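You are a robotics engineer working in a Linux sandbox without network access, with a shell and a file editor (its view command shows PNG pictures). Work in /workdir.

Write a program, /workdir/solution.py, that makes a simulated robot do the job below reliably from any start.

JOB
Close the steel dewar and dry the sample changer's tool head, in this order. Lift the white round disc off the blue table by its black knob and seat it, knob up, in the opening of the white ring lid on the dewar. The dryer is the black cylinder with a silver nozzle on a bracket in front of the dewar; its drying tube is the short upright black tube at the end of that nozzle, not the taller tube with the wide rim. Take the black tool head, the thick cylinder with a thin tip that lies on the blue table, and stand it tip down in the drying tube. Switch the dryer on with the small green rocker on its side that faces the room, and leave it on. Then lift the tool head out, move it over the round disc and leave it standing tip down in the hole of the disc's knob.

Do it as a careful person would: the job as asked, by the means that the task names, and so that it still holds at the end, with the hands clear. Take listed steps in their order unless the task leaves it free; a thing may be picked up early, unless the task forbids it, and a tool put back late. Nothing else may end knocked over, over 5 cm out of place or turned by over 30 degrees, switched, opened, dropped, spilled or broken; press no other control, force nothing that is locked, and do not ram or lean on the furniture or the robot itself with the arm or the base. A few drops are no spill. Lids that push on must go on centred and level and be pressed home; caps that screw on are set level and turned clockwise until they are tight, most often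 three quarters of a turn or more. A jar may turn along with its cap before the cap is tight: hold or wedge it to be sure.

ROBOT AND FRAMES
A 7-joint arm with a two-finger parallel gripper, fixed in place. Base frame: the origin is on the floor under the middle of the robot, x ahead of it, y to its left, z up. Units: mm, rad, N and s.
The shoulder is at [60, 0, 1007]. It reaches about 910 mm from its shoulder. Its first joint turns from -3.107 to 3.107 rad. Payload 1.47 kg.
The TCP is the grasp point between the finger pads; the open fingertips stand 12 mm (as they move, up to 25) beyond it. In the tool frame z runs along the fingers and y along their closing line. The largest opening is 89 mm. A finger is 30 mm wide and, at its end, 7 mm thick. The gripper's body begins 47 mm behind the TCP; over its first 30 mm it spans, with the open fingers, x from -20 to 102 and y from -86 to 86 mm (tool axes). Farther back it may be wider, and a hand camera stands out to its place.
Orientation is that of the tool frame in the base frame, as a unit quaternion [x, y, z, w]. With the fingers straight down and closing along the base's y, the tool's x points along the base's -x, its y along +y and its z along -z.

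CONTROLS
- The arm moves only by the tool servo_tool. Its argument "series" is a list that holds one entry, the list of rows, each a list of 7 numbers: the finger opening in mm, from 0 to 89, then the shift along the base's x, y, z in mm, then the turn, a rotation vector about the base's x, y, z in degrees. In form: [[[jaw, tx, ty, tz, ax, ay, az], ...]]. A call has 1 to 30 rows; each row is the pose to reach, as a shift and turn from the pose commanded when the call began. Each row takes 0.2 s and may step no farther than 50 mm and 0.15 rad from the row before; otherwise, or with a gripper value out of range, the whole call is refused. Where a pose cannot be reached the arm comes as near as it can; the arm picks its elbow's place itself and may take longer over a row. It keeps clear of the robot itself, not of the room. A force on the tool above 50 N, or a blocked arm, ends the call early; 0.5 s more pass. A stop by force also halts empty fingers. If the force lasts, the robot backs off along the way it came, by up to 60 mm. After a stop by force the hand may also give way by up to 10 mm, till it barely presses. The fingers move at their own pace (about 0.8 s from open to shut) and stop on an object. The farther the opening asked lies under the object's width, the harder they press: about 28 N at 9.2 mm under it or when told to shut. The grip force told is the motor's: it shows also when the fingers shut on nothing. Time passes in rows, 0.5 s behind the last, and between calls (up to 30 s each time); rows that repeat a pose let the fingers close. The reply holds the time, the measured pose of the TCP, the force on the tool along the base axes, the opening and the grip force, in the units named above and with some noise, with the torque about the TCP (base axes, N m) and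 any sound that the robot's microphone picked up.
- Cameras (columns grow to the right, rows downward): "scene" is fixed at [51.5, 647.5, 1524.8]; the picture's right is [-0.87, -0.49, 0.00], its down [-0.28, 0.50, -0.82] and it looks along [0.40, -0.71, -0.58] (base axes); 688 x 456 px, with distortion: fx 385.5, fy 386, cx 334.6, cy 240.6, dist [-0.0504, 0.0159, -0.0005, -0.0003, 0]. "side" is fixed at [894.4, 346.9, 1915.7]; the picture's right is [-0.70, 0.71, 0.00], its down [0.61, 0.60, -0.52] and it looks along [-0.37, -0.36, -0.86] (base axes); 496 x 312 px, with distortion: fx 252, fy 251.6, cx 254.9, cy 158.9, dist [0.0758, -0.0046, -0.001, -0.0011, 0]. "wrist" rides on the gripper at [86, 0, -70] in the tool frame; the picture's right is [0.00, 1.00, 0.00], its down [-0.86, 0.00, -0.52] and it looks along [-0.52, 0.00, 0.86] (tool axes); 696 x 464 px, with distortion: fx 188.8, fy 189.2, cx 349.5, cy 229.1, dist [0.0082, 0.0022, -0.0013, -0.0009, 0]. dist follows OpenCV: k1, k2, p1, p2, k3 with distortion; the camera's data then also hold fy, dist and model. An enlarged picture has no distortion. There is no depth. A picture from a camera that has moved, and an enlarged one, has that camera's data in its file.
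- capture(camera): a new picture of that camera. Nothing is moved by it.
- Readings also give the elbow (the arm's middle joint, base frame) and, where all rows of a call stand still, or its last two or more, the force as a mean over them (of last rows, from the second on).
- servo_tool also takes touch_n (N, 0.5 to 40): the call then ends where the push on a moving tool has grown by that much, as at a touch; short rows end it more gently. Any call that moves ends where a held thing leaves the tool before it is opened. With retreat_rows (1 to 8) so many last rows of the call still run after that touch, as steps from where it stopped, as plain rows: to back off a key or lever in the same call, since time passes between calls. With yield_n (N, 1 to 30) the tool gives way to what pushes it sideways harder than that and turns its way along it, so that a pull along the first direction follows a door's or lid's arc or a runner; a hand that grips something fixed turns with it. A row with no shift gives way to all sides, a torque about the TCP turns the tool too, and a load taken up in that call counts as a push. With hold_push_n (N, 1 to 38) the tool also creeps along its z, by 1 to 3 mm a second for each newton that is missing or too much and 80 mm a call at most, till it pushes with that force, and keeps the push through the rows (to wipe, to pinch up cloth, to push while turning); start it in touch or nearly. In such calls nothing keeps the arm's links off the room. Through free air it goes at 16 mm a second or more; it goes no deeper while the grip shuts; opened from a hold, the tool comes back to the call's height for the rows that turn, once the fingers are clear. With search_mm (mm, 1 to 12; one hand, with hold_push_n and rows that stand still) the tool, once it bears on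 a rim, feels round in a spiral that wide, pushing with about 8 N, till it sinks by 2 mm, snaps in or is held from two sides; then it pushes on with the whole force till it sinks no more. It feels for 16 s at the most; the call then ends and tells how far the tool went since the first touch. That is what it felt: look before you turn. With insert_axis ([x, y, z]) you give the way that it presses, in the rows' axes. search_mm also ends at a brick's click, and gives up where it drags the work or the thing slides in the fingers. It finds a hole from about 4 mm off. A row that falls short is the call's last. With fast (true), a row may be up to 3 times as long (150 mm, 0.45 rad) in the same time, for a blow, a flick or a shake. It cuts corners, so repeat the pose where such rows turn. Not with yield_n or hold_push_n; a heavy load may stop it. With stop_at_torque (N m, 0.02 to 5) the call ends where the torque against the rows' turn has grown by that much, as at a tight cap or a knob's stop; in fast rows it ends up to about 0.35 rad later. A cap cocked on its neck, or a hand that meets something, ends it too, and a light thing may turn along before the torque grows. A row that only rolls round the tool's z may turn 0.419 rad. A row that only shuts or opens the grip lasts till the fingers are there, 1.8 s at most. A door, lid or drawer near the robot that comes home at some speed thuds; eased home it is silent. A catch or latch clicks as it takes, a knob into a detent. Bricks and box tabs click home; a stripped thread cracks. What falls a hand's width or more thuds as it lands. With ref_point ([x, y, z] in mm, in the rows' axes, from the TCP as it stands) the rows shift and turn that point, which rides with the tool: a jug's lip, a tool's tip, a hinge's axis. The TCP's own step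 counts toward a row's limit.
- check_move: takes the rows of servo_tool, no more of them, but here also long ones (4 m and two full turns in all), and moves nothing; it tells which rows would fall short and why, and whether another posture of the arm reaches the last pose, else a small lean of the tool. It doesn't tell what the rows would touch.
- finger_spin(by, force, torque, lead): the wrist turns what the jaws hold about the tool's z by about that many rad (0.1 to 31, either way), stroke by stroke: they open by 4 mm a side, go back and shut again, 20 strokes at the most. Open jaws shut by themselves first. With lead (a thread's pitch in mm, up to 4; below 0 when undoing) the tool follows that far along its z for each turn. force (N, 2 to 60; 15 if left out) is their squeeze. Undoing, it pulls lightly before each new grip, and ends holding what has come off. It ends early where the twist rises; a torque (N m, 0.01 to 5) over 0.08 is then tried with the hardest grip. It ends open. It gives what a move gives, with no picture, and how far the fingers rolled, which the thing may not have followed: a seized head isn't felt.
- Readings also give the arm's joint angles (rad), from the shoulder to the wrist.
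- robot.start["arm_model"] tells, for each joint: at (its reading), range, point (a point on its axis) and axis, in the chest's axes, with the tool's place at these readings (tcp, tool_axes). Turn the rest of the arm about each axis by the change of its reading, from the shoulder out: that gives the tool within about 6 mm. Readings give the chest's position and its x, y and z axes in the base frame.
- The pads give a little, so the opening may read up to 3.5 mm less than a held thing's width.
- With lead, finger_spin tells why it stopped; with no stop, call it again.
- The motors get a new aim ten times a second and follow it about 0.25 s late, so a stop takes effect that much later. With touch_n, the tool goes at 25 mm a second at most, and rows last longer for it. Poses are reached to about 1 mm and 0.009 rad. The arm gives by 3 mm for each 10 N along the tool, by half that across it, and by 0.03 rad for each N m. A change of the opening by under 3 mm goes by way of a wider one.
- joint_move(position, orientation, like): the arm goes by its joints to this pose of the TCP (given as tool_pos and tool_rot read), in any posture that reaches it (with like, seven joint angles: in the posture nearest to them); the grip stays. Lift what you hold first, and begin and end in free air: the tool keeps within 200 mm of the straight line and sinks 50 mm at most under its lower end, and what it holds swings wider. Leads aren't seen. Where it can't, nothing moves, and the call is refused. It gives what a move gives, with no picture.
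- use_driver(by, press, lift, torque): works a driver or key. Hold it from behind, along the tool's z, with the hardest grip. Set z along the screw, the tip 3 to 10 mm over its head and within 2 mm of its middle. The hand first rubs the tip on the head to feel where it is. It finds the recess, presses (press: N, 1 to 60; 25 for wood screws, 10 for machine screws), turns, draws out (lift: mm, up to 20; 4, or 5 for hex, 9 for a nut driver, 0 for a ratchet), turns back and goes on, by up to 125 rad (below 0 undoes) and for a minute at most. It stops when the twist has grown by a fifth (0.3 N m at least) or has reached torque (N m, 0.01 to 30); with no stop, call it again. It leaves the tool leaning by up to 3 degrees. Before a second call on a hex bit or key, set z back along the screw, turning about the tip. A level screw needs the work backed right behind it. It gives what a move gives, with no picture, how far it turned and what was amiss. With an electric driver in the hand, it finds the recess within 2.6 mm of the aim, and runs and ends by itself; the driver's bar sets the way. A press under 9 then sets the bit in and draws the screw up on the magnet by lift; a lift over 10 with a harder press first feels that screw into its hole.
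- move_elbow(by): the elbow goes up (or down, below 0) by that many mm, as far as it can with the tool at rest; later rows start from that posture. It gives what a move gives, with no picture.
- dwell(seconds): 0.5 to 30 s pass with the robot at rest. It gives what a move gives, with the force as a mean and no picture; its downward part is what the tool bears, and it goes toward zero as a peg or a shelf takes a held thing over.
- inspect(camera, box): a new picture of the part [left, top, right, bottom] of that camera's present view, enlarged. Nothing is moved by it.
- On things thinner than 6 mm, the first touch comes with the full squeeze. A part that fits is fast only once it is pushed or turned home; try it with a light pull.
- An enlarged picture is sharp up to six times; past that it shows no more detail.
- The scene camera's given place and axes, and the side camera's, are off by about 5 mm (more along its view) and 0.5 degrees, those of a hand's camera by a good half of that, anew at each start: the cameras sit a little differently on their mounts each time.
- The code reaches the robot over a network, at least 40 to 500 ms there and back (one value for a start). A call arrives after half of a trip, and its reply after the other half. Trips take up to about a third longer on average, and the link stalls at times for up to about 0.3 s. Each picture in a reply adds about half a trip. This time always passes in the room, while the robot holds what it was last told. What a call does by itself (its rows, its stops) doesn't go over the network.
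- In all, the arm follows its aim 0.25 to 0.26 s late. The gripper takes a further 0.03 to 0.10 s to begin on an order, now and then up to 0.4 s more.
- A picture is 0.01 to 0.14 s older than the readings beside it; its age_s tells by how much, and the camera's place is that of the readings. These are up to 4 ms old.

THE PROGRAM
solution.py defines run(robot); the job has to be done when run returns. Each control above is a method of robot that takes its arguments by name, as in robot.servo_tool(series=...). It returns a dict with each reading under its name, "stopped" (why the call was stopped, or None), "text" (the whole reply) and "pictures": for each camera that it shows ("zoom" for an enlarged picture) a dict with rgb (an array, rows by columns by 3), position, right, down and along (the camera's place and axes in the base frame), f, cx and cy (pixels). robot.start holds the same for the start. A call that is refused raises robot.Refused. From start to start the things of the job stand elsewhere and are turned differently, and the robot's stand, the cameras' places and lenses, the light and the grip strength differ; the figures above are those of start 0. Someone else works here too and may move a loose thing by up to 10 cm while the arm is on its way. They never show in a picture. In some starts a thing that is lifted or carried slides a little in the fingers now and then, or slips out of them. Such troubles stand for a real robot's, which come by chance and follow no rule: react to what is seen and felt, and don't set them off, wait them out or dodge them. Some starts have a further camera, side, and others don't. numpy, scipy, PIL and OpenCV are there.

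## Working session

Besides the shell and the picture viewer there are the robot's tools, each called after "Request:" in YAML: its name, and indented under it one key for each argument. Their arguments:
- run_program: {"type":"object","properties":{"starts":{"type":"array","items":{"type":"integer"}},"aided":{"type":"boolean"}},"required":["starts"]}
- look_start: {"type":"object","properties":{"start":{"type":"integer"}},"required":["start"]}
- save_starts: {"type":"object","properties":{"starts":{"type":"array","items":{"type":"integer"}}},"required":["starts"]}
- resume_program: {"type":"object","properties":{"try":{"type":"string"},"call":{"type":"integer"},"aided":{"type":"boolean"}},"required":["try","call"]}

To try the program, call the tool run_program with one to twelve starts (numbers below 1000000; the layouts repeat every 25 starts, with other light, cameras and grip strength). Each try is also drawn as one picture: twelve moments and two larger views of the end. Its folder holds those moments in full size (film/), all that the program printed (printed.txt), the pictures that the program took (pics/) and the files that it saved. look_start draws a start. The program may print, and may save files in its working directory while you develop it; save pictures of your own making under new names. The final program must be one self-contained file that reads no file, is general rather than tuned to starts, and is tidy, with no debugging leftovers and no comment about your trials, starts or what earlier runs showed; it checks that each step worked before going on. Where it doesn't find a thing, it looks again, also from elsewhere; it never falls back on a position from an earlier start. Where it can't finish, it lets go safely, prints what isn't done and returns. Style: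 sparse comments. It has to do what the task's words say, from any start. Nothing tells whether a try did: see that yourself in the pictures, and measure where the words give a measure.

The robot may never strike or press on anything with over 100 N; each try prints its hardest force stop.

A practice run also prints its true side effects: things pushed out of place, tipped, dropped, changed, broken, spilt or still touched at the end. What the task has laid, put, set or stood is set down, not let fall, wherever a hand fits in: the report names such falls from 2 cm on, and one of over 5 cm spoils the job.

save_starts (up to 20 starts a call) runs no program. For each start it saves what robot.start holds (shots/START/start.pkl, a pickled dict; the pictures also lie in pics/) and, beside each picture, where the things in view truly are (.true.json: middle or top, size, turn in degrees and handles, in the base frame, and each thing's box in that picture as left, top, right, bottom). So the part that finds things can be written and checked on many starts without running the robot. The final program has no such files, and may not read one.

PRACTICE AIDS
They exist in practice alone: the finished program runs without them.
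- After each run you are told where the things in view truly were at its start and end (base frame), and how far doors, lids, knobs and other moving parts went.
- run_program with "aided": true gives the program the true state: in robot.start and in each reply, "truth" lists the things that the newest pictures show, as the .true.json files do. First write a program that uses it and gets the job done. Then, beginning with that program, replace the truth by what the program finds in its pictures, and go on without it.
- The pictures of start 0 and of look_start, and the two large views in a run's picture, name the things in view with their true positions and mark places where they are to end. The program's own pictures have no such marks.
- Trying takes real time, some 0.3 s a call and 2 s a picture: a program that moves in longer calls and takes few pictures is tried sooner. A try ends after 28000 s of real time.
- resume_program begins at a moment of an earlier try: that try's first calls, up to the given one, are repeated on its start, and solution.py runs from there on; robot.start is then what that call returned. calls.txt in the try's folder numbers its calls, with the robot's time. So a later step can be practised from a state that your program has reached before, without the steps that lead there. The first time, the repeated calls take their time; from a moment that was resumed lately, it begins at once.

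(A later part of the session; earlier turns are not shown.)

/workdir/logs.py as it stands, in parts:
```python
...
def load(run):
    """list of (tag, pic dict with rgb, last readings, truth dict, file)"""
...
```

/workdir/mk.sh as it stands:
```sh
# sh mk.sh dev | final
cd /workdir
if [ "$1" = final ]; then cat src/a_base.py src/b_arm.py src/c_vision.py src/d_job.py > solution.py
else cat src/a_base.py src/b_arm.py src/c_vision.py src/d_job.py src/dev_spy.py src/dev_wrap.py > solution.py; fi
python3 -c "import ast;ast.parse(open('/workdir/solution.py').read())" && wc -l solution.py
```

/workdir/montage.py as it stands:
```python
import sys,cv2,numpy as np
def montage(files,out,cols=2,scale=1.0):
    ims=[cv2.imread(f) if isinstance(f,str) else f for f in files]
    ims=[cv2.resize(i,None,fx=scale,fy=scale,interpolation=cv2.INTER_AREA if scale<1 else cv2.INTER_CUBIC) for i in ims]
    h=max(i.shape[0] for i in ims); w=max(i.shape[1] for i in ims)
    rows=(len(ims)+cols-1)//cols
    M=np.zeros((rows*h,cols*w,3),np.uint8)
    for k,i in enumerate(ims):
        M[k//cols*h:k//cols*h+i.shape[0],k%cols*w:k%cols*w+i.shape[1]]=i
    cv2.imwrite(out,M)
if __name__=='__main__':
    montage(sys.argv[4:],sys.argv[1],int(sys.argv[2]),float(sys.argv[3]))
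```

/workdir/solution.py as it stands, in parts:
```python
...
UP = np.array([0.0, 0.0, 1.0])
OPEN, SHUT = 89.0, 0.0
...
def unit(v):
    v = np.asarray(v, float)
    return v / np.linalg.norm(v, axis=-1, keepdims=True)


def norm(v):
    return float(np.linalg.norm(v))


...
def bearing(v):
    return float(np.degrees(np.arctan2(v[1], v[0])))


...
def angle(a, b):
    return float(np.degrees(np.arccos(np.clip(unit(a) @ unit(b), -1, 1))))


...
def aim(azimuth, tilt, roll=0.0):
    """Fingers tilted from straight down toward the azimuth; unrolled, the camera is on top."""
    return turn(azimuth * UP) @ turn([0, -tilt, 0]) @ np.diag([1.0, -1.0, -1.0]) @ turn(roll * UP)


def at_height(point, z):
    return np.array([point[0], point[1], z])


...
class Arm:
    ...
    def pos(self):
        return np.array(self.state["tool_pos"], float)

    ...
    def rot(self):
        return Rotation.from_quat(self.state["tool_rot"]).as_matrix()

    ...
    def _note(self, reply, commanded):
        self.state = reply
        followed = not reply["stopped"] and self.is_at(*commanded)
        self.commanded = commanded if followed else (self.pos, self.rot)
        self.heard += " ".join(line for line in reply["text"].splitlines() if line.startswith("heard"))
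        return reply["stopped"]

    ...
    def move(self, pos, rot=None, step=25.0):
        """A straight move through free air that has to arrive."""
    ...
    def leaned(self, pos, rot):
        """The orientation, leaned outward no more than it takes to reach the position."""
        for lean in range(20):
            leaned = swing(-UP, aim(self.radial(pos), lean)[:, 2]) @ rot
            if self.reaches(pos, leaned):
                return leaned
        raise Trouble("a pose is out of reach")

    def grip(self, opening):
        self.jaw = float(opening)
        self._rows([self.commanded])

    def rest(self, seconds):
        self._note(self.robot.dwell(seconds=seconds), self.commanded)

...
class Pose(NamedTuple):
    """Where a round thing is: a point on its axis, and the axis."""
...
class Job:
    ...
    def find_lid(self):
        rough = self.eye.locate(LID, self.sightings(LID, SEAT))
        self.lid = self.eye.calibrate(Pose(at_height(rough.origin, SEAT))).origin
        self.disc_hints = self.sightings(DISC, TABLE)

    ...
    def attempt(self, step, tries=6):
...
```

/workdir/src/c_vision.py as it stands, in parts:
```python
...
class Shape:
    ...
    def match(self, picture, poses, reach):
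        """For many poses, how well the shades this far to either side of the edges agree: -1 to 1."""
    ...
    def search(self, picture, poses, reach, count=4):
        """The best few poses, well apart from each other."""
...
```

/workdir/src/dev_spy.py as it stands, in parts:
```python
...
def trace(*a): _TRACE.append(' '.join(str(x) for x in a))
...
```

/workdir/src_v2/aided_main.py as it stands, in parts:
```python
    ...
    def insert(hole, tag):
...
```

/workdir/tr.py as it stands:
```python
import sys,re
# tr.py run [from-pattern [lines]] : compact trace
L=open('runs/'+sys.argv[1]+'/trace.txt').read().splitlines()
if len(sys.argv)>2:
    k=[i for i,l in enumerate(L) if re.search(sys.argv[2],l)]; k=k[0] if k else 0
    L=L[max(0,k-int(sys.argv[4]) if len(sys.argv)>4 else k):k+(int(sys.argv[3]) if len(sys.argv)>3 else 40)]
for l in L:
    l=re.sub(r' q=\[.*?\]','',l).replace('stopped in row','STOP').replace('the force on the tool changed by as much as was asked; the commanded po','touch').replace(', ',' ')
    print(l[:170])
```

```bash
cd /workdir && python3 tr.py 046_start15 '>> roll_tool' 120 4 | grep -v "BEST held_tool q=0.[0-5]" | cut -c1-150
```

```text
      BEST measure q=0.74 [31.5 734.5 815.6] tilt 82.9 az 77
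#55 servo t=138 p=[16.7 667.8 829.5] F=[1.1 0.0 1.0] o=29.1  
#56 servo t=140 p=[16.8 667.0 836.8] F=[0.9 -0.5 -4.1] o=29.1  
#57 dwell t=142 p=[16.8 667.1 836.7] F=[1.1 -0.1 -4.2] o=29.1  
>> roll_tool
#58 servo t=143 p=[69.0 701.2 847.2] F=[2.3 -2.4 2.6] o=30.0  
#59 dwell t=145 p=[68.7 701.2 847.2] F=[2.0 0.8 2.7] o=30.0  
#60 inspect held_tool | round disc [490.0 256.0 1023.0] t0 y-139.0 | tool head [68.0 721.0 825.0] t83 y-158.0
      BEST held_tool q=0.75 [79.1 771.0 820.8] tilt 66.9 az 84
      BEST held_tool q=0.94 [78.1 765.0 822.9] tilt 78.6 az 80
      BEST held_tool q=0.96 [75.7 767.0 814.8] tilt 83.2 az 78
      BEST held_tool q=0.96 [75.7 767.0 814.8] tilt 83.3 az 78
#61 servo t=148 p=[68.3 700.4 847.3] F=[2.3 0.7 -0.5] o=30.0 STOP 2: touchs 
#62 servo t=150 p=[67.8 700.5 846.8] F=[0.0 0.0 0.8] o=88.7  
!! stand_tool after call 62: the tool head slid toward the fingertips
>> recover
#63 dwell t=152 p=[67.8 700.5 846.9] F=[0.2 -0.4 0.1] o=88.7  
#64 servo t=153 p=[67.8 700.5 846.9] F=[-0.5 0.0 -0.5] o=88.7  
#65 servo t=155 p=[74.8 684.7 892.7] F=[1.1 -0.8 0.0] o=88.7  
>> stand_tool
>> take_lying_tool
>> locate-head
#66 servo t=160 p=[73.7 654.9 1158.9] F=[0.0 -0.1 0.7] o=88.7  
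#67 joint t=163 p=[34.3 638.8 1115.0] F=[-0.6 0.0 0.5] o=88.7  
#68 capture locate-head | round disc [490.0 256.0 1023.0] t0 y-139.0 | tool head [68.0 720.0 825.0] t83 y-160.0
#69 inspect measure-head | round disc [490.0 256.0 1023.0] t0 y-139.0 | tool head [68.0 720.0 825.0] t83 y-160.0
      BEST measure q=0.89 [75.7 766.6 815.3] tilt 83.0 az 79
#70 joint t=176 p=[57.4 617.5 1159.4] F=[-0.2 0.0 0.5] o=88.7  
#71 servo t=179 p=[57.3 676.2 930.1] F=[-0.5 -0.4 1.0] o=88.7  
#72 inspect measure-head | round disc [490.0 256.0 1023.0] t0 y-139.0 | tool head [68.0 720.0 825.0] t83 y-160.0
      BEST measure q=0.91 [75.8 766.0 815.4] tilt 83.0 az 79
#73 servo t=181 p=[60.6 685.8 887.3] F=[-0.4 0.2 0.1] o=88.7  
#74 servo t=184 p=[61.7 699.4 829.8] F=[0.1 0.5 -0.5] o=88.7  
#75 inspect measure-head | round disc [490.0 256.0 1023.0] t0 y-139.0 | tool head [68.0 720.0 825.0] t83 y-160.0
      BEST measure q=0.80 [75.5 766.2 815.5] tilt 82.9 az 79
#76 servo t=187 p=[62.1 699.5 828.8] F=[-0.4 -0.2 0.0] o=29.1  
#77 servo t=188 p=[62.4 699.1 836.9] F=[0.0 0.4 -4.4] o=29.1  
#78 dwell t=190 p=[62.4 699.1 836.6] F=[-0.5 0.1 -4.1] o=29.1  
>> roll_tool
#79 servo t=192 p=[66.9 700.2 842.9] F=[0.2 -0.1 -4.6] o=29.1  
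#80 dwell t=193 p=[67.1 700.3 842.9] F=[0.3 0.3 -2.9] o=29.1  
#81 inspect held_tool | round disc [490.0 256.0 1023.0] t0 y-139.0 | tool head [72.0 721.0 840.0] t87 y174.0
      BEST held_tool q=0.98 [80.5 768.0 833.9] tilt 86.9 az 77
      BEST held_tool q=0.98 [80.5 768.0 833.9] tilt 86.9 az 77
      BEST held_tool q=0.98 [80.5 768.0 833.8] tilt 87.0 az 77
      BEST held_tool q=0.98 [80.5 768.0 833.8] tilt 87.0 az 77
#82 joint t=198 p=[67.4 700.6 854.6] F=[1.0 -0.2 -3.9] o=29.1  
#83 joint t=200 p=[67.6 701.0 879.4] F=[0.5 -0.5 -0.8] o=0.0  ['heard: thud']
#84 joint t=202 p=[67.0 700.9 878.9] F=[-1.1 -0.4 0.3] o=0.0 the held thing left the tool; the commanded pose is now the measured one 
!! stand_tool after call 84: a move was stopped: the held thing left the tool; the commanded pose is now the measured one
>> recover
#85 dwell t=204 p=[67.1 700.8 878.7] F=[0.7 -0.1 0.3] o=0.0  
#86 servo t=206 p=[67.1 700.8 878.7] F=[1.3 0.2 0.4] o=88.8  
#87 servo t=208 p=[94.7 667.9 905.0] F=[0.1 -0.6 0.0] o=88.8  
>> stand_tool
>> take_lying_tool
>> locate-head
#88 servo t=212 p=[95.1 667.2 1159.0] F=[-0.1 0.1 -0.3] o=88.8  
#89 joint t=215 p=[73.2 671.2 1115.0] F=[-0.1 -0.4 0.7] o=88.8  
#90 capture locate-head | round disc [490.0 256.0 1023.0] t0 y-139.0 | tool head [93.0 759.0 823.0] t83 y-64.0
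#91 inspect measure-head | round disc [490.0 256.0 1023.0] t0 y-139.0 | tool head [93.0 759.0 823.0] t83 y-64.0
      BEST measure q=0.90 [134.5 779.9 815.8] tilt 83.0 az 30
#92 joint t=228 p=[55.7 580.8 1159.7] F=[0.9 0.4 -0.3] o=88.8  
#93 servo t=232 p=[55.9 700.6 930.8] F=[0.2 0.6 0.0] o=88.8  
#94 inspect measure-head | round disc [490.0 256.0 1023.0] t0 y-139.0 | tool head [93.0 759.0 823.0] t83 y-64.0
      BEST measure q=0.70 [134.3 778.8 816.1] tilt 83.0 az 30
#95 servo t=235 p=[63.3 736.6 887.8] F=[-0.4 -0.1 0.0] o=88.8  
#96 servo t=239 p=[75.4 744.8 829.6] F=[0.7 -0.1 0.3] o=88.8  
#97 inspect measure-head | round disc [490.0 256.0 1023.0] t0 y-139.0 | tool head [93.0 759.0 823.0] t83 y-64.0
      BEST measure q=0.64 [134.7 779.3 816.0] tilt 82.9 az 30
#98 servo t=241 p=[75.4 744.9 829.8] F=[0.8 0.3 0.9] o=29.7  
#99 servo t=243 p=[75.7 744.9 837.2] F=[0.3 -0.4 -3.9] o=29.7  
#100 dwell t=244 p=[75.7 745.0 837.2] F=[-0.2 -0.2 -3.2] o=29.7  
>> roll_tool
#101 servo t=247 p=[66.9 700.4 859.4] F=[0.0 -0.4 -4.0] o=29.7  
#102 dwell t=249 p=[67.2 700.4 859.6] F=[-0.3 0.1 -4.4] o=29.7  
#103 inspect held_tool | round disc [490.0 256.0 1023.0] t0 y-139.0 | tool head [68.0 723.0 855.0] t86 y-16.0
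      BEST held_tool q=0.96 [81.1 768.2 850.2] tilt 85.7 az 77
      BEST held_tool q=0.98 [81.1 768.2 850.1] tilt 85.8 az 77
      BEST held_tool q=0.98 [81.1 768.2 850.1] tilt 85.8 az 77
      BEST held_tool q=0.96 [81.1 768.2 850.2] tilt 85.8 az 77
#104 joint t=254 p=[68.1 700.2 854.6] F=[0.2 -0.2 -3.7] o=29.7  
#105 joint t=256 p=[67.9 700.1 878.9] F=[-0.2 -0.2 -4.1] o=29.7  
#106 joint t=259 p=[67.6 700.5 936.6] F=[0.8 -0.7 -3.5] o=29.7  
>> insert_tool
#107 joint t=263 p=[66.8 700.2 950.5] F=[-0.3 0.7 -4.7] o=29.7  
#108 joint t=265 p=[66.9 700.2 1199.4] F=[0.0 0.3 -3.9] o=29.7  
#109 joint t=269 p=[451.9 526.3 1205.3] F=[0.9 -0.3 -4.2] o=29.7  
#110 joint t=272 p=[644.5 176.6 1205.9] F=[-0.4 -0.7 -4.4] o=29.7  
#111 joint t=274 p=[590.7 -190.6 1199.8] F=[-0.8 -0.5 -3.4] o=27.9  
#112 joint t=276 p=[591.8 -189.2 1086.8] F=[-0.1 -0.2 -4.0] o=27.9  
#113 dwell t=278 p=[592.1 -188.5 1086.9] F=[0.3 0.1 -4.1] o=27.9  
#114 inspect held_tool | round disc [490.0 256.0 1023.0] t0 y-139.0 | tool head [565.0 -197.0 1053.0] t6 y71.0
      BEST held_tool q=0.63 [558.2 -191.4 1001.4] tilt 3.2 az -143
      BEST held_tool q=0.66 [555.1 -188.9 1011.4] tilt 9.1 az 168
#115 servo t=282 p=[642.7 -190.5 1072.5] F=[0.2 -0.1 -4.1] o=27.6  
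#116 dwell t=284 p=[642.6 -191.0 1072.8] F=[0.5 0.0 -3.3] o=27.6  
#117 inspect held_tool | round disc [490.0 256.0 1023.0] t0 y-139.0 | tool head [613.0 -200.0 1041.0] t5 y71.0
      BEST held_tool q=0.66 [603.6 -194.8 993.8] tilt 6.2 az -147
      BEST held_tool q=0.69 [603.6 -194.8 994.4] tilt 6.3 az -145
#118 servo t=287 p=[633.5 -184.6 1079.6] F=[0.5 0.4 -4.1] o=27.6  
#119 dwell t=288 p=[633.7 -184.8 1080.0] F=[-0.6 0.7 -5.0] o=27.6  
#120 inspect held_tool | round disc [490.0 256.0 1023.0] t0 y-139.0 | tool head [604.0 -193.0 1048.0] t5 y71.0
      BEST held_tool q=0.63 [589.3 -184.9 1004.0] tilt 16.0 az 169
      BEST held_tool q=0.63 [594.5 -185.9 1003.2] tilt 5.8 az 180
!! stand_tool after call 120: the tool head is not seen in the fingers
>> recover
#121 dwell t=292 p=[633.7 -184.8 1080.0] F=[-0.6 0.1 -4.7] o=27.6  
>> stand_tool
>> insert_tool
#122 joint t=294 p=[633.8 -185.4 1094.4] F=[-0.2 0.3 -3.6] o=27.6  
#123 joint t=297 p=[633.4 -184.7 1199.9] F=[-0.3 -0.4 -3.6] o=27.6  
#124 joint t=299 p=[591.5 -190.1 1199.5] F=[-0.5 0.4 -4.8] o=27.1  
#125 joint t=302 p=[591.7 -189.9 1087.3] F=[0.6 0.7 -4.1] o=26.7  
#126 dwell t=303 p=[591.7 -189.8 1086.8] F=[0.0 -0.6 -4.1] o=26.7  
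#127 inspect held_tool | round disc [490.0 256.0 1023.0] t0 y-139.0 | tool head [565.0 -197.0 1053.0] t5 y71.0
      BEST held_tool q=0.74 [564.2 -194.1 1005.1] tilt 7.2 az -47
      BEST held_tool q=0.60 [564.4 -194.1 1003.9] tilt 8.4 az -44
```

```bash
cd /workdir && cat > t39.py <<'EOF'
import glob,re,numpy as np
for run in sorted(glob.glob('runs/0[2-9]*')):
    try: L=open(run+'/trace.txt').read().splitlines()
    except FileNotFoundError: continue
    ks=[i for i,l in enumerate(L) if l.startswith('>> carry_disc')]
    out=[]
    for k in ks:
        j=k+1; s=''
        while j<len(L) and not L[j].startswith(('>> recover','>> find_tube','>> take','>> stand')):
            m=re.match(r'#(\d+) (servo|joint) t=(\d+) p=\[(.*?)\].* o=(\S+) q=\[.*?\] (.*)',L[j])
            if m and 'left the tool' in m.group(6): s+=' LEFT(%s) at [%s] %s'%(re.search(r'row \d+',m.group(6)).group(0) if 'row' in m.group(6) else '',m.group(4),'call+%d'%(j-k))
            if L[j].startswith('!!') and not s: s+=L[j][:80]
            j+=1
        out.append(s or 'ok')
    if out: print(run[5:],' ; '.join(out))
EOF
python3 t39.py
```

```text
030_start10  LEFT(row 5) at [679.0, 105.4, 1082.6] call+2
030_start11 ok
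030_start12 ok
030_start13 ok
030_start14 ok
030_start15 ok
030_start16 ok
030_start17 ok
031_start18 ok
031_start19 ok
031_start20 ok
031_start21 ok
031_start22  LEFT(row 3) at [533.0, 291.3, 1065.0] call+6
031_start23 !! seat_disc after call 35: the arm fell short of a pose ; ok
031_start24  LEFT(row 9) at [615.8, 208.6, 1006.6] call+1 ; ok
040_start19 ok
040_start24 ok
040_start4  LEFT(row 7) at [257.8, 632.7, 964.0] call+1 ; ok
041_start10 !! seat_disc after call 53: the disc does not lie in its seat ; ok
041_start11 ok
041_start12 ok
041_start18 ok
041_start22 ok
041_start3 ok
042_start10 ok
042_start19 ok
042_start3 ok
042_start4  LEFT(row 8) at [260.8, 628.8, 984.3] call+1 ; ok
046_start0 ok
046_start10  LEFT(row 15) at [678.4, -119.1, 1081.1] call+2 ; ok
046_start15 ok
046_start18 ok
046_start19  LEFT(row 14) at [431.4, -210.2, 1081.0] call+2 ; ok
046_start3 ok
046_start4  LEFT(row 10) at [421.4, 469.3, 1084.2] call+2
046_start8  LEFT(row 11) at [476.6, -178.6, 1081.4] call+2
```

```bash
cd /workdir && ls runs/046_start4/film runs/046_start8/film | head -40; python3 montage.py v/m.png 2 1.0 $(ls runs/046_start4/film/*.png | tail -2) $(ls runs/046_start8/film/*.png | tail -2)
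```

```text
runs/046_start4/film:
00_0s.png
01_27s.png
02_47s.png
03_73s.png
04_91s.png
05_118s.png
06_142s.png
07_181s.png
08_215s.png
09_271s.png
10_321s.png
11_380s.png

runs/046_start8/film:
00_0s.png
01_27s.png
02_49s.png
03_66s.png
04_90s.png
05_113s.png
06_141s.png
07_181s.png
08_226s.png
09_266s.png
10_334s.png
11_403s.png
```

View /workdir/v/m.png

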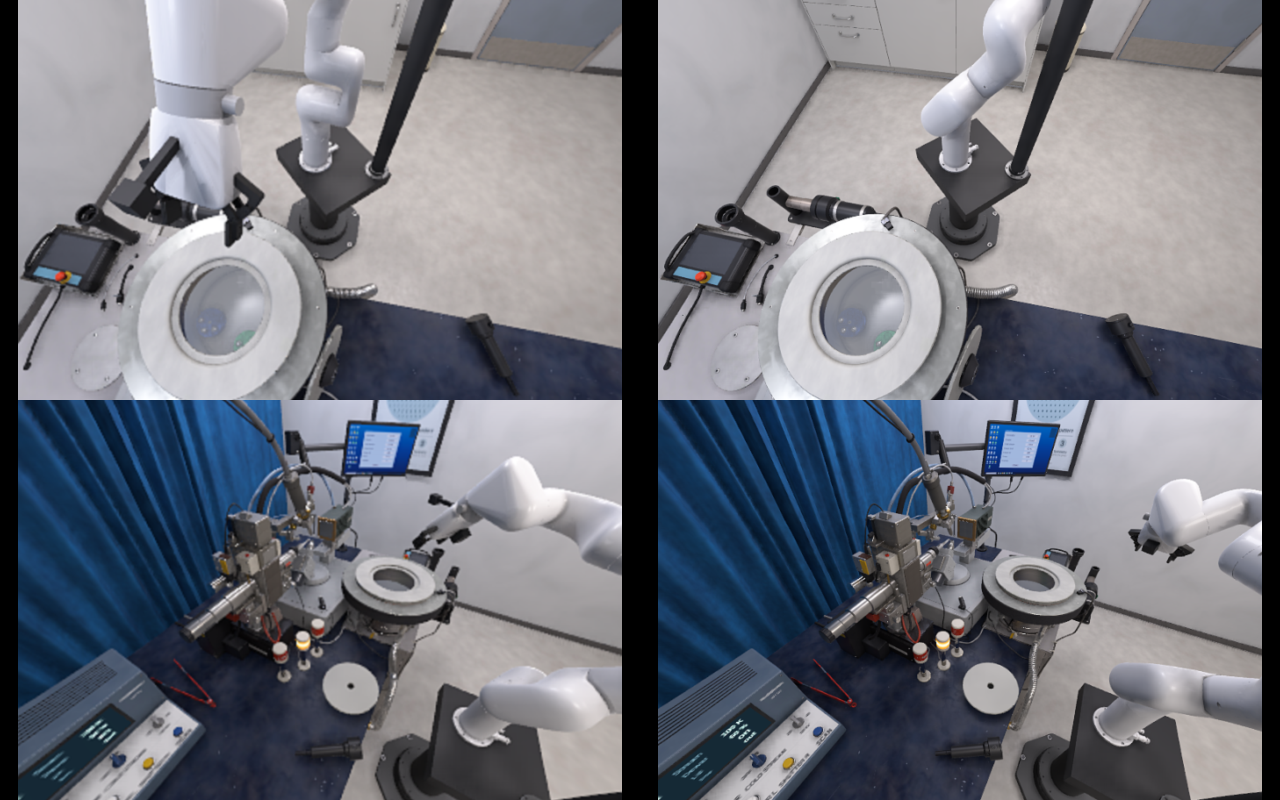

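```bash
cd /workdir; for n in 7 8 9 10 11 12 13 14; do echo "=== exp$n"; cat src/exp$n.py; done; grep -l "drop\|DROP" runs/0[23]*/printed.txt | head -30
```

```text
=== exp7

def _run(robot):
    job = Job(robot); arm = job.arm; T = robot.truth
    job.find_lid()
    job.attempt(job.seat_disc)
    def inhand():
        robot.inspect(camera='wrist', box=[300, 150, 400, 250]); t = T['round disc']
        return arm.pos[2] - t['centre'][2]
    res = {'smooth480': [], 'abrupt240': [], 'smooth200': []}
    for k in range(30):
        mode = list(res)[k % 3]
        while not arm.holding:
            try: job.take_disc(job.eye.locate(DISC, [Pose(job.lid)])); arm.move(at_height(job.lid, 1062), step=3)
            except Trouble as e: print('take', str(e)[:40]); job.recover()
        p, r = arm.commanded; z0 = inhand(); t = np.arange(1, 31); side = heading(arm.radial(p) + 90)
        d = {'smooth480': np.outer(60 * (1 - np.cos(2 * np.pi * t / 15)), side), 'abrupt240': np.outer(8 * (t % 2), side), 'smooth200': np.outer(50 * (1 - np.cos(2 * np.pi * t / 30)), side)}[mode]
        s = arm._rows([(p + x, r) for x in d])
        if s or not arm.holding: res[mode].append('L' + (s or '')[14:17]); job.recover(); continue
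        z = inhand(); res[mode].append('%.0f' % (z - z0))
        if z > 13.4: arm.feel(-40 * UP, 3, step=3); arm.grip(82); arm.move(arm.pos + 40 * UP); arm.grip(OPEN)
    for m in res: print(m, *res[m])
=== exp8

VARIANTS = {'base': (0, 0, 0), 'jaw65': (65, 0, 0), 'jaw67.5': (67.5, 0, 0), 'x+9': (0, 9, 0), 'pitch4': (0, 0, 4)}
def _run(robot):
    job = Job(robot); arm = job.arm; T = robot.truth
    job.find_lid()
    job.attempt(job.seat_disc)
    def look():
        robot.inspect(camera='wrist', box=[300, 150, 400, 250]); return np.array(T['round disc']['centre'], float)
    res = {v: [] for v in VARIANTS}
    for k in range(5 * len(res)):
        mode = list(res)[k % len(res)]; jaw, dx, pitch = VARIANTS[mode]
        try:
            c = look()
            if c[2] > 1024 or norm((c - job.lid)[:2]) > 6:
                job.attempt(job.seat_disc); c = look()
            rot = aim(arm.radial(c) + 4 * k, 0) @ turn([0, pitch, 0])
            g = at_height(c, SEAT + 8) - rot @ [dx, 0, fingertip(80)]
            arm.jaw = 80; arm.move(g + 35 * UP, rot); arm.move(g + 8 * UP, step=10); arm.feel(-14 * UP, 3, step=3); arm.line(arm.commanded[0] - 2 * UP)
            arm.grip(jaw); F = arm.state['gripper_force']
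            s = arm.line(at_height(arm.pos, 1062), step=4); n = 0
            p, r = arm.commanded
            while not s and 69 < arm.opening and arm.state['gripper_force'] > 0.5 * F and n < 5:
                s = arm._rows([(p + 25 * (t % 2) * UP, r) for t in range(1, 31)]); n += 1
            ok = not s and 69 < arm.opening and arm.state['gripper_force'] > 0.5 * F
            res[mode].append('%d%s(%.0fN)' % (n, '+' if ok else 'E', F))
            if arm.state['gripper_force'] > 0.3 * F and arm.opening > 50 and not s:
                arm.feel(-55 * UP, 3, step=3)
                if ok and arm.pos[2] > 1037: arm.settle()
            arm.grip(82); arm.move(at_height(arm.pos, 1085))
        except Trouble as e:
            print(mode, str(e)[:50]); arm.grip(OPEN); arm.line(at_height(arm.pos, 1090))
    for m in res: print(m, *res[m])
=== exp9

VARIANTS = {'base': (2, 0), 'press6': (6, 0), 'roll1': (2, 1)}
def _run(robot):
    job = Job(robot); arm = job.arm; T = robot.truth
    job.find_lid()
    job.attempt(job.seat_disc)
    def look():
        robot.inspect(camera='wrist', box=[300, 150, 400, 250]); return np.array(T['round disc']['centre'], float)
    res = {v: [] for v in VARIANTS}
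    for k in range(9 * len(res)):
        mode = list(res)[k % len(res)]; press, roll = VARIANTS[mode]; jaw = dx = 0
        try:
            c = look()
            if c[2] > 1024 or norm((c - job.lid)[:2]) > 6:
                job.attempt(job.seat_disc); c = look()
            rot = aim(arm.radial(c) + 4 * k, 0) @ turn([roll, 0, 0])
            g = at_height(c, SEAT + 8) - rot @ [dx, 0, fingertip(80)]
            arm.jaw = 80; arm.move(g + 35 * UP, rot); arm.move(g + 8 * UP, step=10); arm.feel(-14 * UP, 3, step=3); arm.line(arm.commanded[0] - press * UP)
            arm.grip(jaw); F = arm.state['gripper_force']
            s = arm.line(at_height(arm.pos, 1072), step=4); n = 0
            p, r = arm.commanded
            while not s and 69 < arm.opening and arm.state['gripper_force'] > 0.5 * F and n < 6:
                s = arm._rows([(p + 30 * (t % 2) * (UP, r[:, 0], r[:, 1])[n % 3], r) for t in range(1, 31)]); n += 1
            ok = not s and 69 < arm.opening and arm.state['gripper_force'] > 0.5 * F
            res[mode].append('%d%s' % (n, '+' if ok else 'E'))
            if arm.state['gripper_force'] > 0.3 * F and arm.opening > 50 and not s:
                arm.feel(-65 * UP, 3, step=3)
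                if ok and arm.pos[2] > 1037: arm.settle()
            arm.grip(82); arm.move(at_height(arm.pos, 1085))
        except Trouble as e:
            print(mode, str(e)[:50]); arm.grip(OPEN); arm.line(at_height(arm.pos, 1090))
    for m in res: print(m, *res[m])
=== exp10

def _run(robot):
    job = Job(robot); arm = job.arm; T = robot.truth
    job.find_lid()
    lid = job.lid; out = unit(at_height(np.array(T['round disc']['centre']) - lid, 0))
    job.attempt(job.seat_disc)
    for v in {10: (25, 110, 165, 200, 260), 11: (60, 140, 180, 215, 300), 13: (150, 190, 335, 235), 17: (170, 210, 350, 280)}[{421: 0, 352: 10, 405: 11, 389: 13, 319: 17}[min((352, 405, 389, 319), key=lambda d: abs(d - norm((np.array(robot.start['truth'][0]['centre']) - lid)[:2])))]]:
        try:
            job.take_disc(job.eye.locate(DISC, job.disc_hints))
            level = job.disc_hold[1]
            arm.move(lid + 72 * UP, arm.leaned(lid + 72 * UP, level), step=10)
            p = lid + v * out + 72 * UP
            arm.move(p, arm.leaned(p, level), step=15)
        except Trouble as e: print('early', e)
        arm.grip(OPEN); arm.rest(2); robot.capture(camera='wrist'); robot.capture(camera='scene'); t = T['round disc']; c = np.array(t['centre']) - lid
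        print('released at', v, '-> v %.0f u %.0f z %.0f tilt %d' % (c @ out, c @ np.cross(out, UP), t['centre'][2], t['tilt']))
        job.recover()
        if not job.attempt(job.seat_disc, 3): print('NOT RECOVERED'); break
=== exp11

def _run(robot):
    job = Job(robot); arm = job.arm; T = robot.truth
    job.find_lid()
    job.attempt(job.seat_disc)
    def look():
        robot.inspect(camera='wrist', box=[300, 150, 400, 250]); return np.array(T['round disc']['centre'], float)
    res = {3: [], 12: [], 42: []}; rng = np.random.default_rng(1)
    for k in range(36):
        mode = list(res)[k % len(res)]
        try:
            c = look()
            if c[2] > 1024 or norm((c - job.lid)[:2]) > 6:
                job.attempt(job.seat_disc); c = look()
            rot = aim(arm.radial(c) + 90 + rng.uniform(-15, 15), 0)
            g = at_height(c, SEAT + 8) - rot @ [0, 0, fingertip(80)]
            arm.jaw = 80; arm.move(g + 35 * UP, rot); arm.move(g + 8 * UP, step=10); arm.feel(-14 * UP, 3, step=3); arm.line(arm.commanded[0] - 2 * UP)
            arm.grip(0)
            s = arm.line(at_height(arm.pos, 1075), step=4); p, r = arm.commanded; n = 0
            good = lambda: not s and 69 < arm.opening
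            if good():
                x = np.arange(1, 2016 // mode + 1) * mode; x = 42 - abs((x + 42) % 168 - 84)
                while good() and n < len(x):
                    s = arm._rows([(p + d * r[:, 0], r) for d in x[n:n + 30]])
                    n += int(s.split('row ')[1].split(':')[0]) if s else len(x[n:n + 30])
                res[mode].append((n * mode, not good()))
            else: res[mode].append((0, False))
            if not s and arm.opening > 50:
                if good(): arm.move(p)
                arm.feel(-65 * UP, 3, step=3)
                if good() and arm.pos[2] > 1037: arm.settle()
            arm.grip(82); arm.move(at_height(arm.pos, 1085))
        except Trouble as e:
            print(mode, str(e)[:50]); arm.grip(OPEN); arm.line(at_height(arm.pos, 1090))
    for m in res: print(m, 'events', sum(e for _, e in res[m]), 'in mm', sum(d for d, _ in res[m]), [d for d, e in res[m] if e], 'first', sum(d == 0 for d, _ in res[m]))
=== exp12

def _run(robot):
    job = Job(robot); arm = job.arm; T = robot.truth
    job.find_lid()
    job.along_table = bearing(job.disc_hints[0].origin - job.lid)
    job.along_table = 90 + 45 * round((job.along_table - 90) / 45)
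    job.attempt(job.take_tool)
    def look():
        o = robot.inspect(camera='wrist', box=[250, 100, 450, 300])
        t = {t['name']: t for t in o['truth']}.get('tool head')
        return '(%.0f,%.0f,t%d)' % (*((np.array(t['centre']) - arm.pos) @ arm.rot)[[0, 2]], t['tilt']) if t else '?'
    out = [look()]
    a, b = (at_height(job.lid + d * heading(job.along_table), 1120) for d in (700, 400))
    mid = (a + b) / 2
    rot = aim(arm.radial(mid) - 20, SLANT, 180)
    try:
        arm.move(at_height(arm.pos, 1100)); out.append(look())
        arm.travel(a, rot); out.append(look())
        for k in range(12):
            mode = k % 2
            for p in (b, a):
                if mode: arm.travel(p, rot)
                else: arm.move(p, rot)
            out.append('sj'[mode] + look())
    except Trouble as e:
        out.append('LOST')
    print('grip', max(e['out'].get('gripper_force', 0) for e in robot.log), *out)
=== exp13

SAVE_PICS = True
def _run(robot):
    job = Job(robot); arm = job.arm; T = robot.truth; eye = job.eye
    job.find_lid()
    job.along_table = bearing(job.disc_hints[0].origin - job.lid)
    job.along_table = 90 + 45 * round((job.along_table - 90) / 45)
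    def look():
        robot.tag = 'held'
        o = robot.inspect(camera='wrist', box=[200, 150, 500, 400])
        t = {t['name']: t for t in o['truth']}.get('tool head')
        return '(%.0f,%.0f,t%d,o%.0f)' % (*((np.array(t['centre']) - arm.pos) @ arm.rot)[[0, 2]], t['tilt'], arm.opening) if t else '?'
    out = []
    try:
        tool = eye.locate(TOOL, [lying(job.lid + 600 * heading(job.along_table))])
        rot = aim(bearing(tool.axis), -7, 180)
        rot = arm.leaned(tool.at(-76) + 50 * UP, rot)
        arm.go(arm.within_reach(tool.at(-76) + 90 * UP, rot), rot)
        robot.capture(camera='wrist')
        tool = eye.measure(TOOL, tool, half=9) or tool
        grasp = tool.at(-76) - 5 * rot[:, 2]
        arm.grip(60)
        arm.move(grasp + 45 * UP, rot)
        arm.line(grasp, step=10, touch=5)
        robot.capture(camera='wrist')
        arm.grip(SHUT); out.append(look())
        arm.move(arm.pos + 15 * UP, step=5); out.append(look())
        away = heading(job.along_table - 90)
        a, b = (at_height(job.lid + d * heading(job.along_table) + 0 * away, 950) for d in (700, 400))
        a[2] = b[2] = 1075
        az = arm.radial(arm.pos)
        arm.travel(arm.pos + 55 * UP, aim(az, 45, -90))
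        arm.travel(arm.pos + 75 * UP, aim(az, 90)); arm.move(at_height(arm.pos, 1075)); out.append(look())
        robot.capture(camera='wrist')
        rot = aim(az, 90)
        for k in range(8):
            for p in (b, a, b, a): arm.travel(p, aim(arm.radial(p), 90))
            out.append(look())
    except Trouble as e:
        out.append('LOST ' + str(e)[:60])
    print('grip', max(e['out'].get('gripper_force', 0) for e in robot.log), *out)
=== exp14

def _run(robot):
    job = Job(robot); arm = job.arm
    p = np.array([575., 490., 1000.])
    az = arm.radial(p) - 25
    arm.go(p, aim(az, 60, 180))
    for t in (60, 70, 80, 90):
        arm.move(at_height(p, 950), aim(az, t, 180))
        s = arm.feel(-80 * UP, 2, step=2)
        arm.rest(0.6)
        print(t, s, np.round(arm.pos, 1), round(angle(arm.rot[:, 2], -UP), 1), arm.state['mean force'], arm.state['ft_torque'], np.round(arm.joints, 2))
        arm.move(at_height(p, 950))
    print(robot.inspect(camera='scene', box=[50, 150, 400, 400])['text'][:10])
```

```bash
cd /workdir && for r in runs/03[2-9]*; do echo "== $r"; head -c 700 $r/printed.txt; done 2>/dev/null | head -150
```

```text
== runs/032_start24
178.5 56.0 [0.3, 0.5, -4.2] [0.01, 0.1, -0.02] None ([755.0, -77.0, 1206.0], 49, array([43.5, -1.6, 68.2]))
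182.3 0.2 [0.8, 0.3, 0.4] [0.02, 0.01, 0.05] the held thing left the tool; the commanded pose is now the measured one ([458.0, -514.0, 865.0], 47, array([275.3,  80.3, 286.4]))
== runs/033_start24
178.5 [697.2, -99.9, 1258.5] 56.0 27.5 [0.0, 0.4, -4.6]  (50, array([43., -1., 66.]))
180.5 [672.5, -137.1, 1258.1] 56.0 28.2 [0.7, 0.4, -3.9]  (46, array([44., -0., 66.]))
182.6 [646.2, -175.1, 1257.8] 56.0 27.8 [-0.2, 0.2, -4.4]  (42, array([43., -0., 65.]))
184.6 [620.8, -212.9, 1258.0] 56.0 27.7 [-0.5, -0.6, -3.2]  (37, array([44., -1., 66.]))
187.3 [593.7, -250.8, 1260.5] 56.0 27.9 [0.2, 0.1, -4.8]  (33, array([43., -0., 66.]))
189.2 [566.2, -288.9, 1258.6] 56.0 28.6 [0.4, 0.4, -4.3]  (28, array([44., -1., 66.]))
191.2 [539.0, -325.8, 1257.6] 56.0 27.6 [0.7, -0.3, -4.1]  (24, array([44., -1., 67.]))
193.1 [513.8, -363.4, 1258.1] 56.0 27.9 [-0.3, -0.3, -2.9]  (20, array([43., -1., 67.]))== runs/034_start24
servo24 184.2 [388.0, -556.0, 1256.8] 56.0 28.3 [-0.3, 0.3, -4.1]  (7, array([45., -1., 65.]))
servo24 191.1 [697.2, -98.5, 1256.5] 56.0 27.8 [0.5, 0.3, -4.4]  (49, array([49., -1., 80.]))
servo13 195.3 [388.4, -556.9, 1256.6] 56.0 27.6 [0.6, 0.2, -4.0]  (10, array([49., -2., 81.]))
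servo13 199.4 [693.2, -101.6, 1255.3] 56.0 28.0 [-0.5, 0.3, -5.0]  (49, array([49., -1., 80.]))
joint 202.7 [384.6, -555.0, 1259.2] 56.0 28.2 [-0.5, 0.4, -3.5]  (10, array([48., -2., 81.]))
joint 205.8 [696.2, -98.5, 1258.3] 56.0 28.3 [1.4, 1.5, -3.9]  (49, array([48., -1., 80.]))
joint 209.0 [385.1, -554.7, 1259.3] 56.0 27.6 [0.7, 0.8, -4.0]  (10, array([51., -1., 85.]))
joint 212.1 [695.9, -99.1, 1258.5] 56.0 2== runs/035_start10
grip 21.0 (45,63,t76) (25,75,t53) LOST
== runs/035_start11
grip 28.2 (52,60,t83) (51,61,t83) (52,60,t0) s(52,60,t0) j(52,60,t1) s(58,68,t0) LOST
== runs/035_start12
grip 27.6 (50,60,t83) LOST
== runs/035_start13
grip 28.3 (52,59,t83) (51,59,t83) (52,60,t0) s(52,59,t0) j(52,59,t0) s(51,60,t0) j(52,59,t1) s(52,60,t0) j(52,60,t1) s(52,60,t1) j(52,58,t0) s(53,61,t0) j(52,60,t1) s(53,60,t1) j(52,60,t0)
== runs/035_start22
grip 28.4 (39,69,t69) (38,70,t68) (39,69,t15) s(39,70,t15) j(38,70,t15) s(40,71,t15) j(47,75,t12) s(46,74,t13) j(52,78,t11) s(56,81,t10) j(64,89,t8) LOST
== runs/035_start24
grip 28.2 (50,59,t83) (50,59,t83) (50,59,t0) s(53,65,t1) j(155,169,t8) LOST
== runs/036_start11
grip 28.2 (-30,2,t83,o29) (-29,3,t83,o29) (-29,6,t2,o29) LOST a move was stopped: stopped in row 7: the arm was blocked; t
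== runs/036_start24
grip 27.9 (-29,2,t83,o29) (-29,3,t83,o29) (-30,4,t2,o29) LOST a move was stopped: stopped in row 7: the arm was blocked; t
== runs/037_start11
grip 28.6 (-29,3,t83,o29) (-29,6,t86,o29) (-29,13,t0,o29) (-30,13,t0,o29) (-29,13,t0,o29) (-29,13,t0,o29) (-28,12,t3,o29) (-29,12,t3,o29) (-30,14,t0,o29) (-29,15,t0,o29) (-30,14,t0,o29)
== runs/037_start12
grip 28.5 (-28,5,t83,o29) (-29,6,t83,o29) (-18,-14,t27,o29) (-18,-14,t27,o29) (-18,-14,t26,o29) LOST a move was stopped: the held thing left the tool; the comman
== runs/037_start22
grip 28.2 (-29,3,t83,o29) (-28,4,t83,o29) LOST a move was stopped: the held thing left the tool; the comman
== runs/037_start24
grip 28.7 (-29,2,t83,o29) (-29,3,t83,o29) (-29,11,t1,o29) (-29,8,t0,o29) (-30,3,t0,o29) (-29,5,t0,o29) (-29,6,t0,o29) (-30,12,t1,o29) (-30,13,t0,o29) (-30,14,t0,o29) (-29,14,t0,o29)
== runs/038_start24
60 True [699.1 499.9 889.6] 60.0 [-0.19, -0.08, 0.42] [-0.03, 0.0, 0.04] [ 0.92  0.94 -0.38  1.24 -1.24  0.23 -1.4 ]
70 True [701.  499.8 909.1] 69.8 [0.3, 0.09, 0.0] [-0.01, 0.03, 0.03] [ 1.07  0.98 -0.61  1.23 -1.58  0.21 -0.92]
80 True [699.9 502.  927.2] 80.2 [0.15, -0.2, 0.48] [0.0, 0.02, 0.02] [ 1.18  1.01 -0.72  1.25 -1.87  0.33 -0.53]
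90 True [699.9 499.6 941.1] 89.7 [0.44, 0.04, 1.96] [-0.04, 0.15, -0.05] [ 1.1   0.94 -0.5   1.33 -2.16  0.63 -0.41]
3.17 times
== runs/039_start8
60 False [575.  490.3 870.8] 59.8 [-0.02, -0.03, 0.15] [-0.01, 0.02, -0.04] [ 0.95  0.63 -0.17  1.7  -1.91  0.39 -0.86]
70 True [575.  489.9 872.5] 70.1 [-0.06, -0.2, 0.43] [0.03, 0.0, 0.04] [ 1.    0.64 -0.18  1.76 -2.2   0.58 -0.55]
80 True [574.9 490.3 891.1] 79.7 [0.24, 0.15, 0.29] [-0.02, 0.05, 0.0] [ 1.03  0.63 -0.16  1.82 -2.32  0.78 -0.42]
90 True [574.8 489.7 908.6] 90.3 [0.0, -0.1, 0.4] [0.0, 0.01, -0.04] [ 1.07  0.65 -0.17  1.86 -2.4   1.02 -0.34]
1.74 times
```

```bash
cd /workdir && python3 - <<'EOF'
import pickle,glob,numpy as np
from scipy.spatial.transform import Rotation as R
for run in sorted(glob.glob('runs/046*'))+sorted(glob.glob('runs/031*')):
    L=pickle.load(open(run+'/log.pkl','rb'))
    print(run[5:],[ (e['tag'][:5],round(np.degrees(np.arccos(-R.from_quat(e['out']['tool_rot']).as_matrix()[2,2])),1)) for e in L if e['tag'] in('carry_disc','lay_disc') and 'tool_rot' in e['out']][:5])
EOF
ls runs/046_start4/pics | head -60 | tr '\n' ' '
```

```text
046_start0 [('carry', np.float64(0.8)), ('carry', np.float64(4.9)), ('lay_d', np.float64(1.0)), ('lay_d', np.float64(1.0)), ('lay_d', np.float64(0.2))]
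046_start10 [('carry', np.float64(3.9)), ('carry', np.float64(1.8)), ('carry', np.float64(1.8)), ('lay_d', np.float64(0.3)), ('lay_d', np.float64(0.1))]
046_start15 [('carry', np.float64(0.1)), ('carry', np.float64(0.1)), ('lay_d', np.float64(0.1)), ('lay_d', np.float64(0.1)), ('lay_d', np.float64(0.3))]
046_start18 [('carry', np.float64(0.9)), ('carry', np.float64(0.1)), ('lay_d', np.float64(0.2)), ('lay_d', np.float64(0.2)), ('lay_d', np.float64(0.5))]
046_start19 [('carry', np.float64(0.2)), ('carry', np.float64(0.2)), ('carry', np.float64(0.1)), ('lay_d', np.float64(0.1)), ('lay_d', np.float64(0.1))]
046_start3 [('carry', np.float64(0.1)), ('carry', np.float64(0.3)), ('carry', np.float64(0.1)), ('lay_d', np.float64(0.1)), ('lay_d', np.float64(0.3))]
046_start4 [('carry', np.float64(4.0)), ('carry', np.float64(1.8))]
046_start8 [('carry', np.float64(0.2)), ('carry', np.float64(0.2))]
031_start18 [('carry', np.float64(0.6)), ('carry', np.float64(0.2)), ('lay_d', np.float64(0.3)), ('lay_d', np.float64(0.3)), ('lay_d', np.float64(0.3))]
031_start19 [('carry', np.float64(0.2)), ('carry', np.float64(0.2)), ('lay_d', np.float64(0.2)), ('lay_d', np.float64(0.2)), ('lay_d', np.float64(0.3))]
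031_start20 [('carry', np.float64(0.1)), ('carry', np.float64(1.8)), ('carry', np.float64(0.2)), ('lay_d', np.float64(0.3)), ('lay_d', np.float64(0.2))]
031_start21 [('carry', np.float64(0.2)), ('carry', np.float64(0.1)), ('lay_d', np.float64(0.2)), ('lay_d', np.float64(nan)), ('lay_d', np.float64(nan))]
031_start22 [('carry', np.float64(0.2)), ('carry', np.float64(0.1)), ('lay_d', np.float64(0.1)), ('lay_d', np.float64(0.5)), ('lay_d', np.float64(3.0))]
031_start23 [('carry', np.float64(4.0)), ('carry', np.float64(2.0)), ('lay_d', np.float64(0.1)), ('lay_d', np.float64(0.2)), ('lay_d', np.float64(0.2))]
031_start24 [('carry', np.float64(0.4)), ('carry', np.float64(0.0)), ('carry', np.float64(0.0)), ('lay_d', np.float64(0.0)), ('lay_d', np.float64(0.1))]
000_scene.json 000_scene.png 000_side.json 000_side.png 000_wrist.json 000_wrist.png 003_wrist.json 003_wrist.png 004_zoom.json 004_zoom.png 006_zoom.json 006_zoom.png 009_zoom.json 009_zoom.png 011_zoom.json 011_zoom.png 014_zoom.json 014_zoom.png 018_wrist.json 018_wrist.png 019_zoom.json 019_zoom.png 025_zoom.json 025_zoom.png 030_zoom.json 030_zoom.png 044_wrist.json 044_wrist.png 045_zoom.json 045_zoom.png 046_zoom.json 046_zoom.png 047_zoom.json 047_zoom.png 048_zoom.json 048_zoom.png 051_wrist.json 051_wrist.png 052_zoom.json 052_zoom.png 053_zoom.json 053_zoom.png 054_zoom.json 054_zoom.png 055_zoom.json 055_zoom.png 058_wrist.json 058_wrist.png 059_zoom.json 059_zoom.png 060_zoom.json 060_zoom.png 061_zoom.json 061_zoom.png 062_zoom.json 062_zoom.png 064_wrist.json 064_wrist.png 065_zoom.json 065_zoom.png <stdin>:5: RuntimeWarning: invalid value encountered in arccos
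```

```bash
cd /workdir && cat > src/exp18.py <<'EOF'

def _run(robot):
    job = Job(robot); arm = job.arm; T = robot.truth
    job.find_lid(); lid = job.lid
    rng = np.random.default_rng(int(abs(robot.start['truth'][0]['centre'][0] * 7 + robot.start['truth'][0]['centre'][1])))
    radii = rng.permutation([165, 185, 205, 225, 245, 265, 285, 305])
    out = unit(at_height(np.array(T['round disc']['centre']) - lid, 0))
    for v in radii:
        if not job.attempt(job.take_disc, 2): print('NOT RECOVERED'); break
        level = aim(bearing(arm.rot[:, 0]), 0)
        P = lambda r: at_height(lid + r * out, 27 + np.interp(r, [262, 335], [1028, 1004]))
        try:
            if arm.pos[2] < 1000 and norm((arm.pos - lid)[:2]) < 335: arm.move(at_height(P(340), arm.pos[2]), step=15)
            if arm.pos[2] > 1000: arm.move(at_height(arm.pos, 1070)); arm.move(at_height(P(340), 1070), arm.leaned(P(340), level))
            arm.move(P(340), arm.leaned(P(340), level))
            p, r = arm.commanded
            rs = np.arange(v + 20 * int((330 - v) / 20), v - 61, -20)
            rows = [[SHUT if x > v else 80, *(P(x) - p), 0, 0, 0] for x in rs]
            arm._note(robot.servo_tool(series=[np.round(rows, 3).tolist()]), (P(rs[-1]), r))
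        except Trouble as e: print('early', e)
        arm.grip(OPEN); arm.rest(2); arm.move(arm.pos + 60 * UP, arm.leaned(arm.pos + 60 * UP, arm.rot)); robot.capture(camera='wrist'); robot.capture(camera='scene'); t = T['round disc']; c = np.array(t['centre']) - lid
        port = np.array(T['disc port']['top']) - t['centre']
        print('released at', v, '-> v %.0f u %.0f z %.0f tilt %d' % (c @ out, c @ np.cross(out, UP), t['centre'][2], angle(port, -UP)))
        if angle(port, -UP) > 10: break
        job.disc_hints.insert(0, Pose(np.array(t['centre']) - 15 * UP))
EOF
sh mk.sh dev; cat src/exp18.py >> solution.py
```

```text
947 solution.py
```

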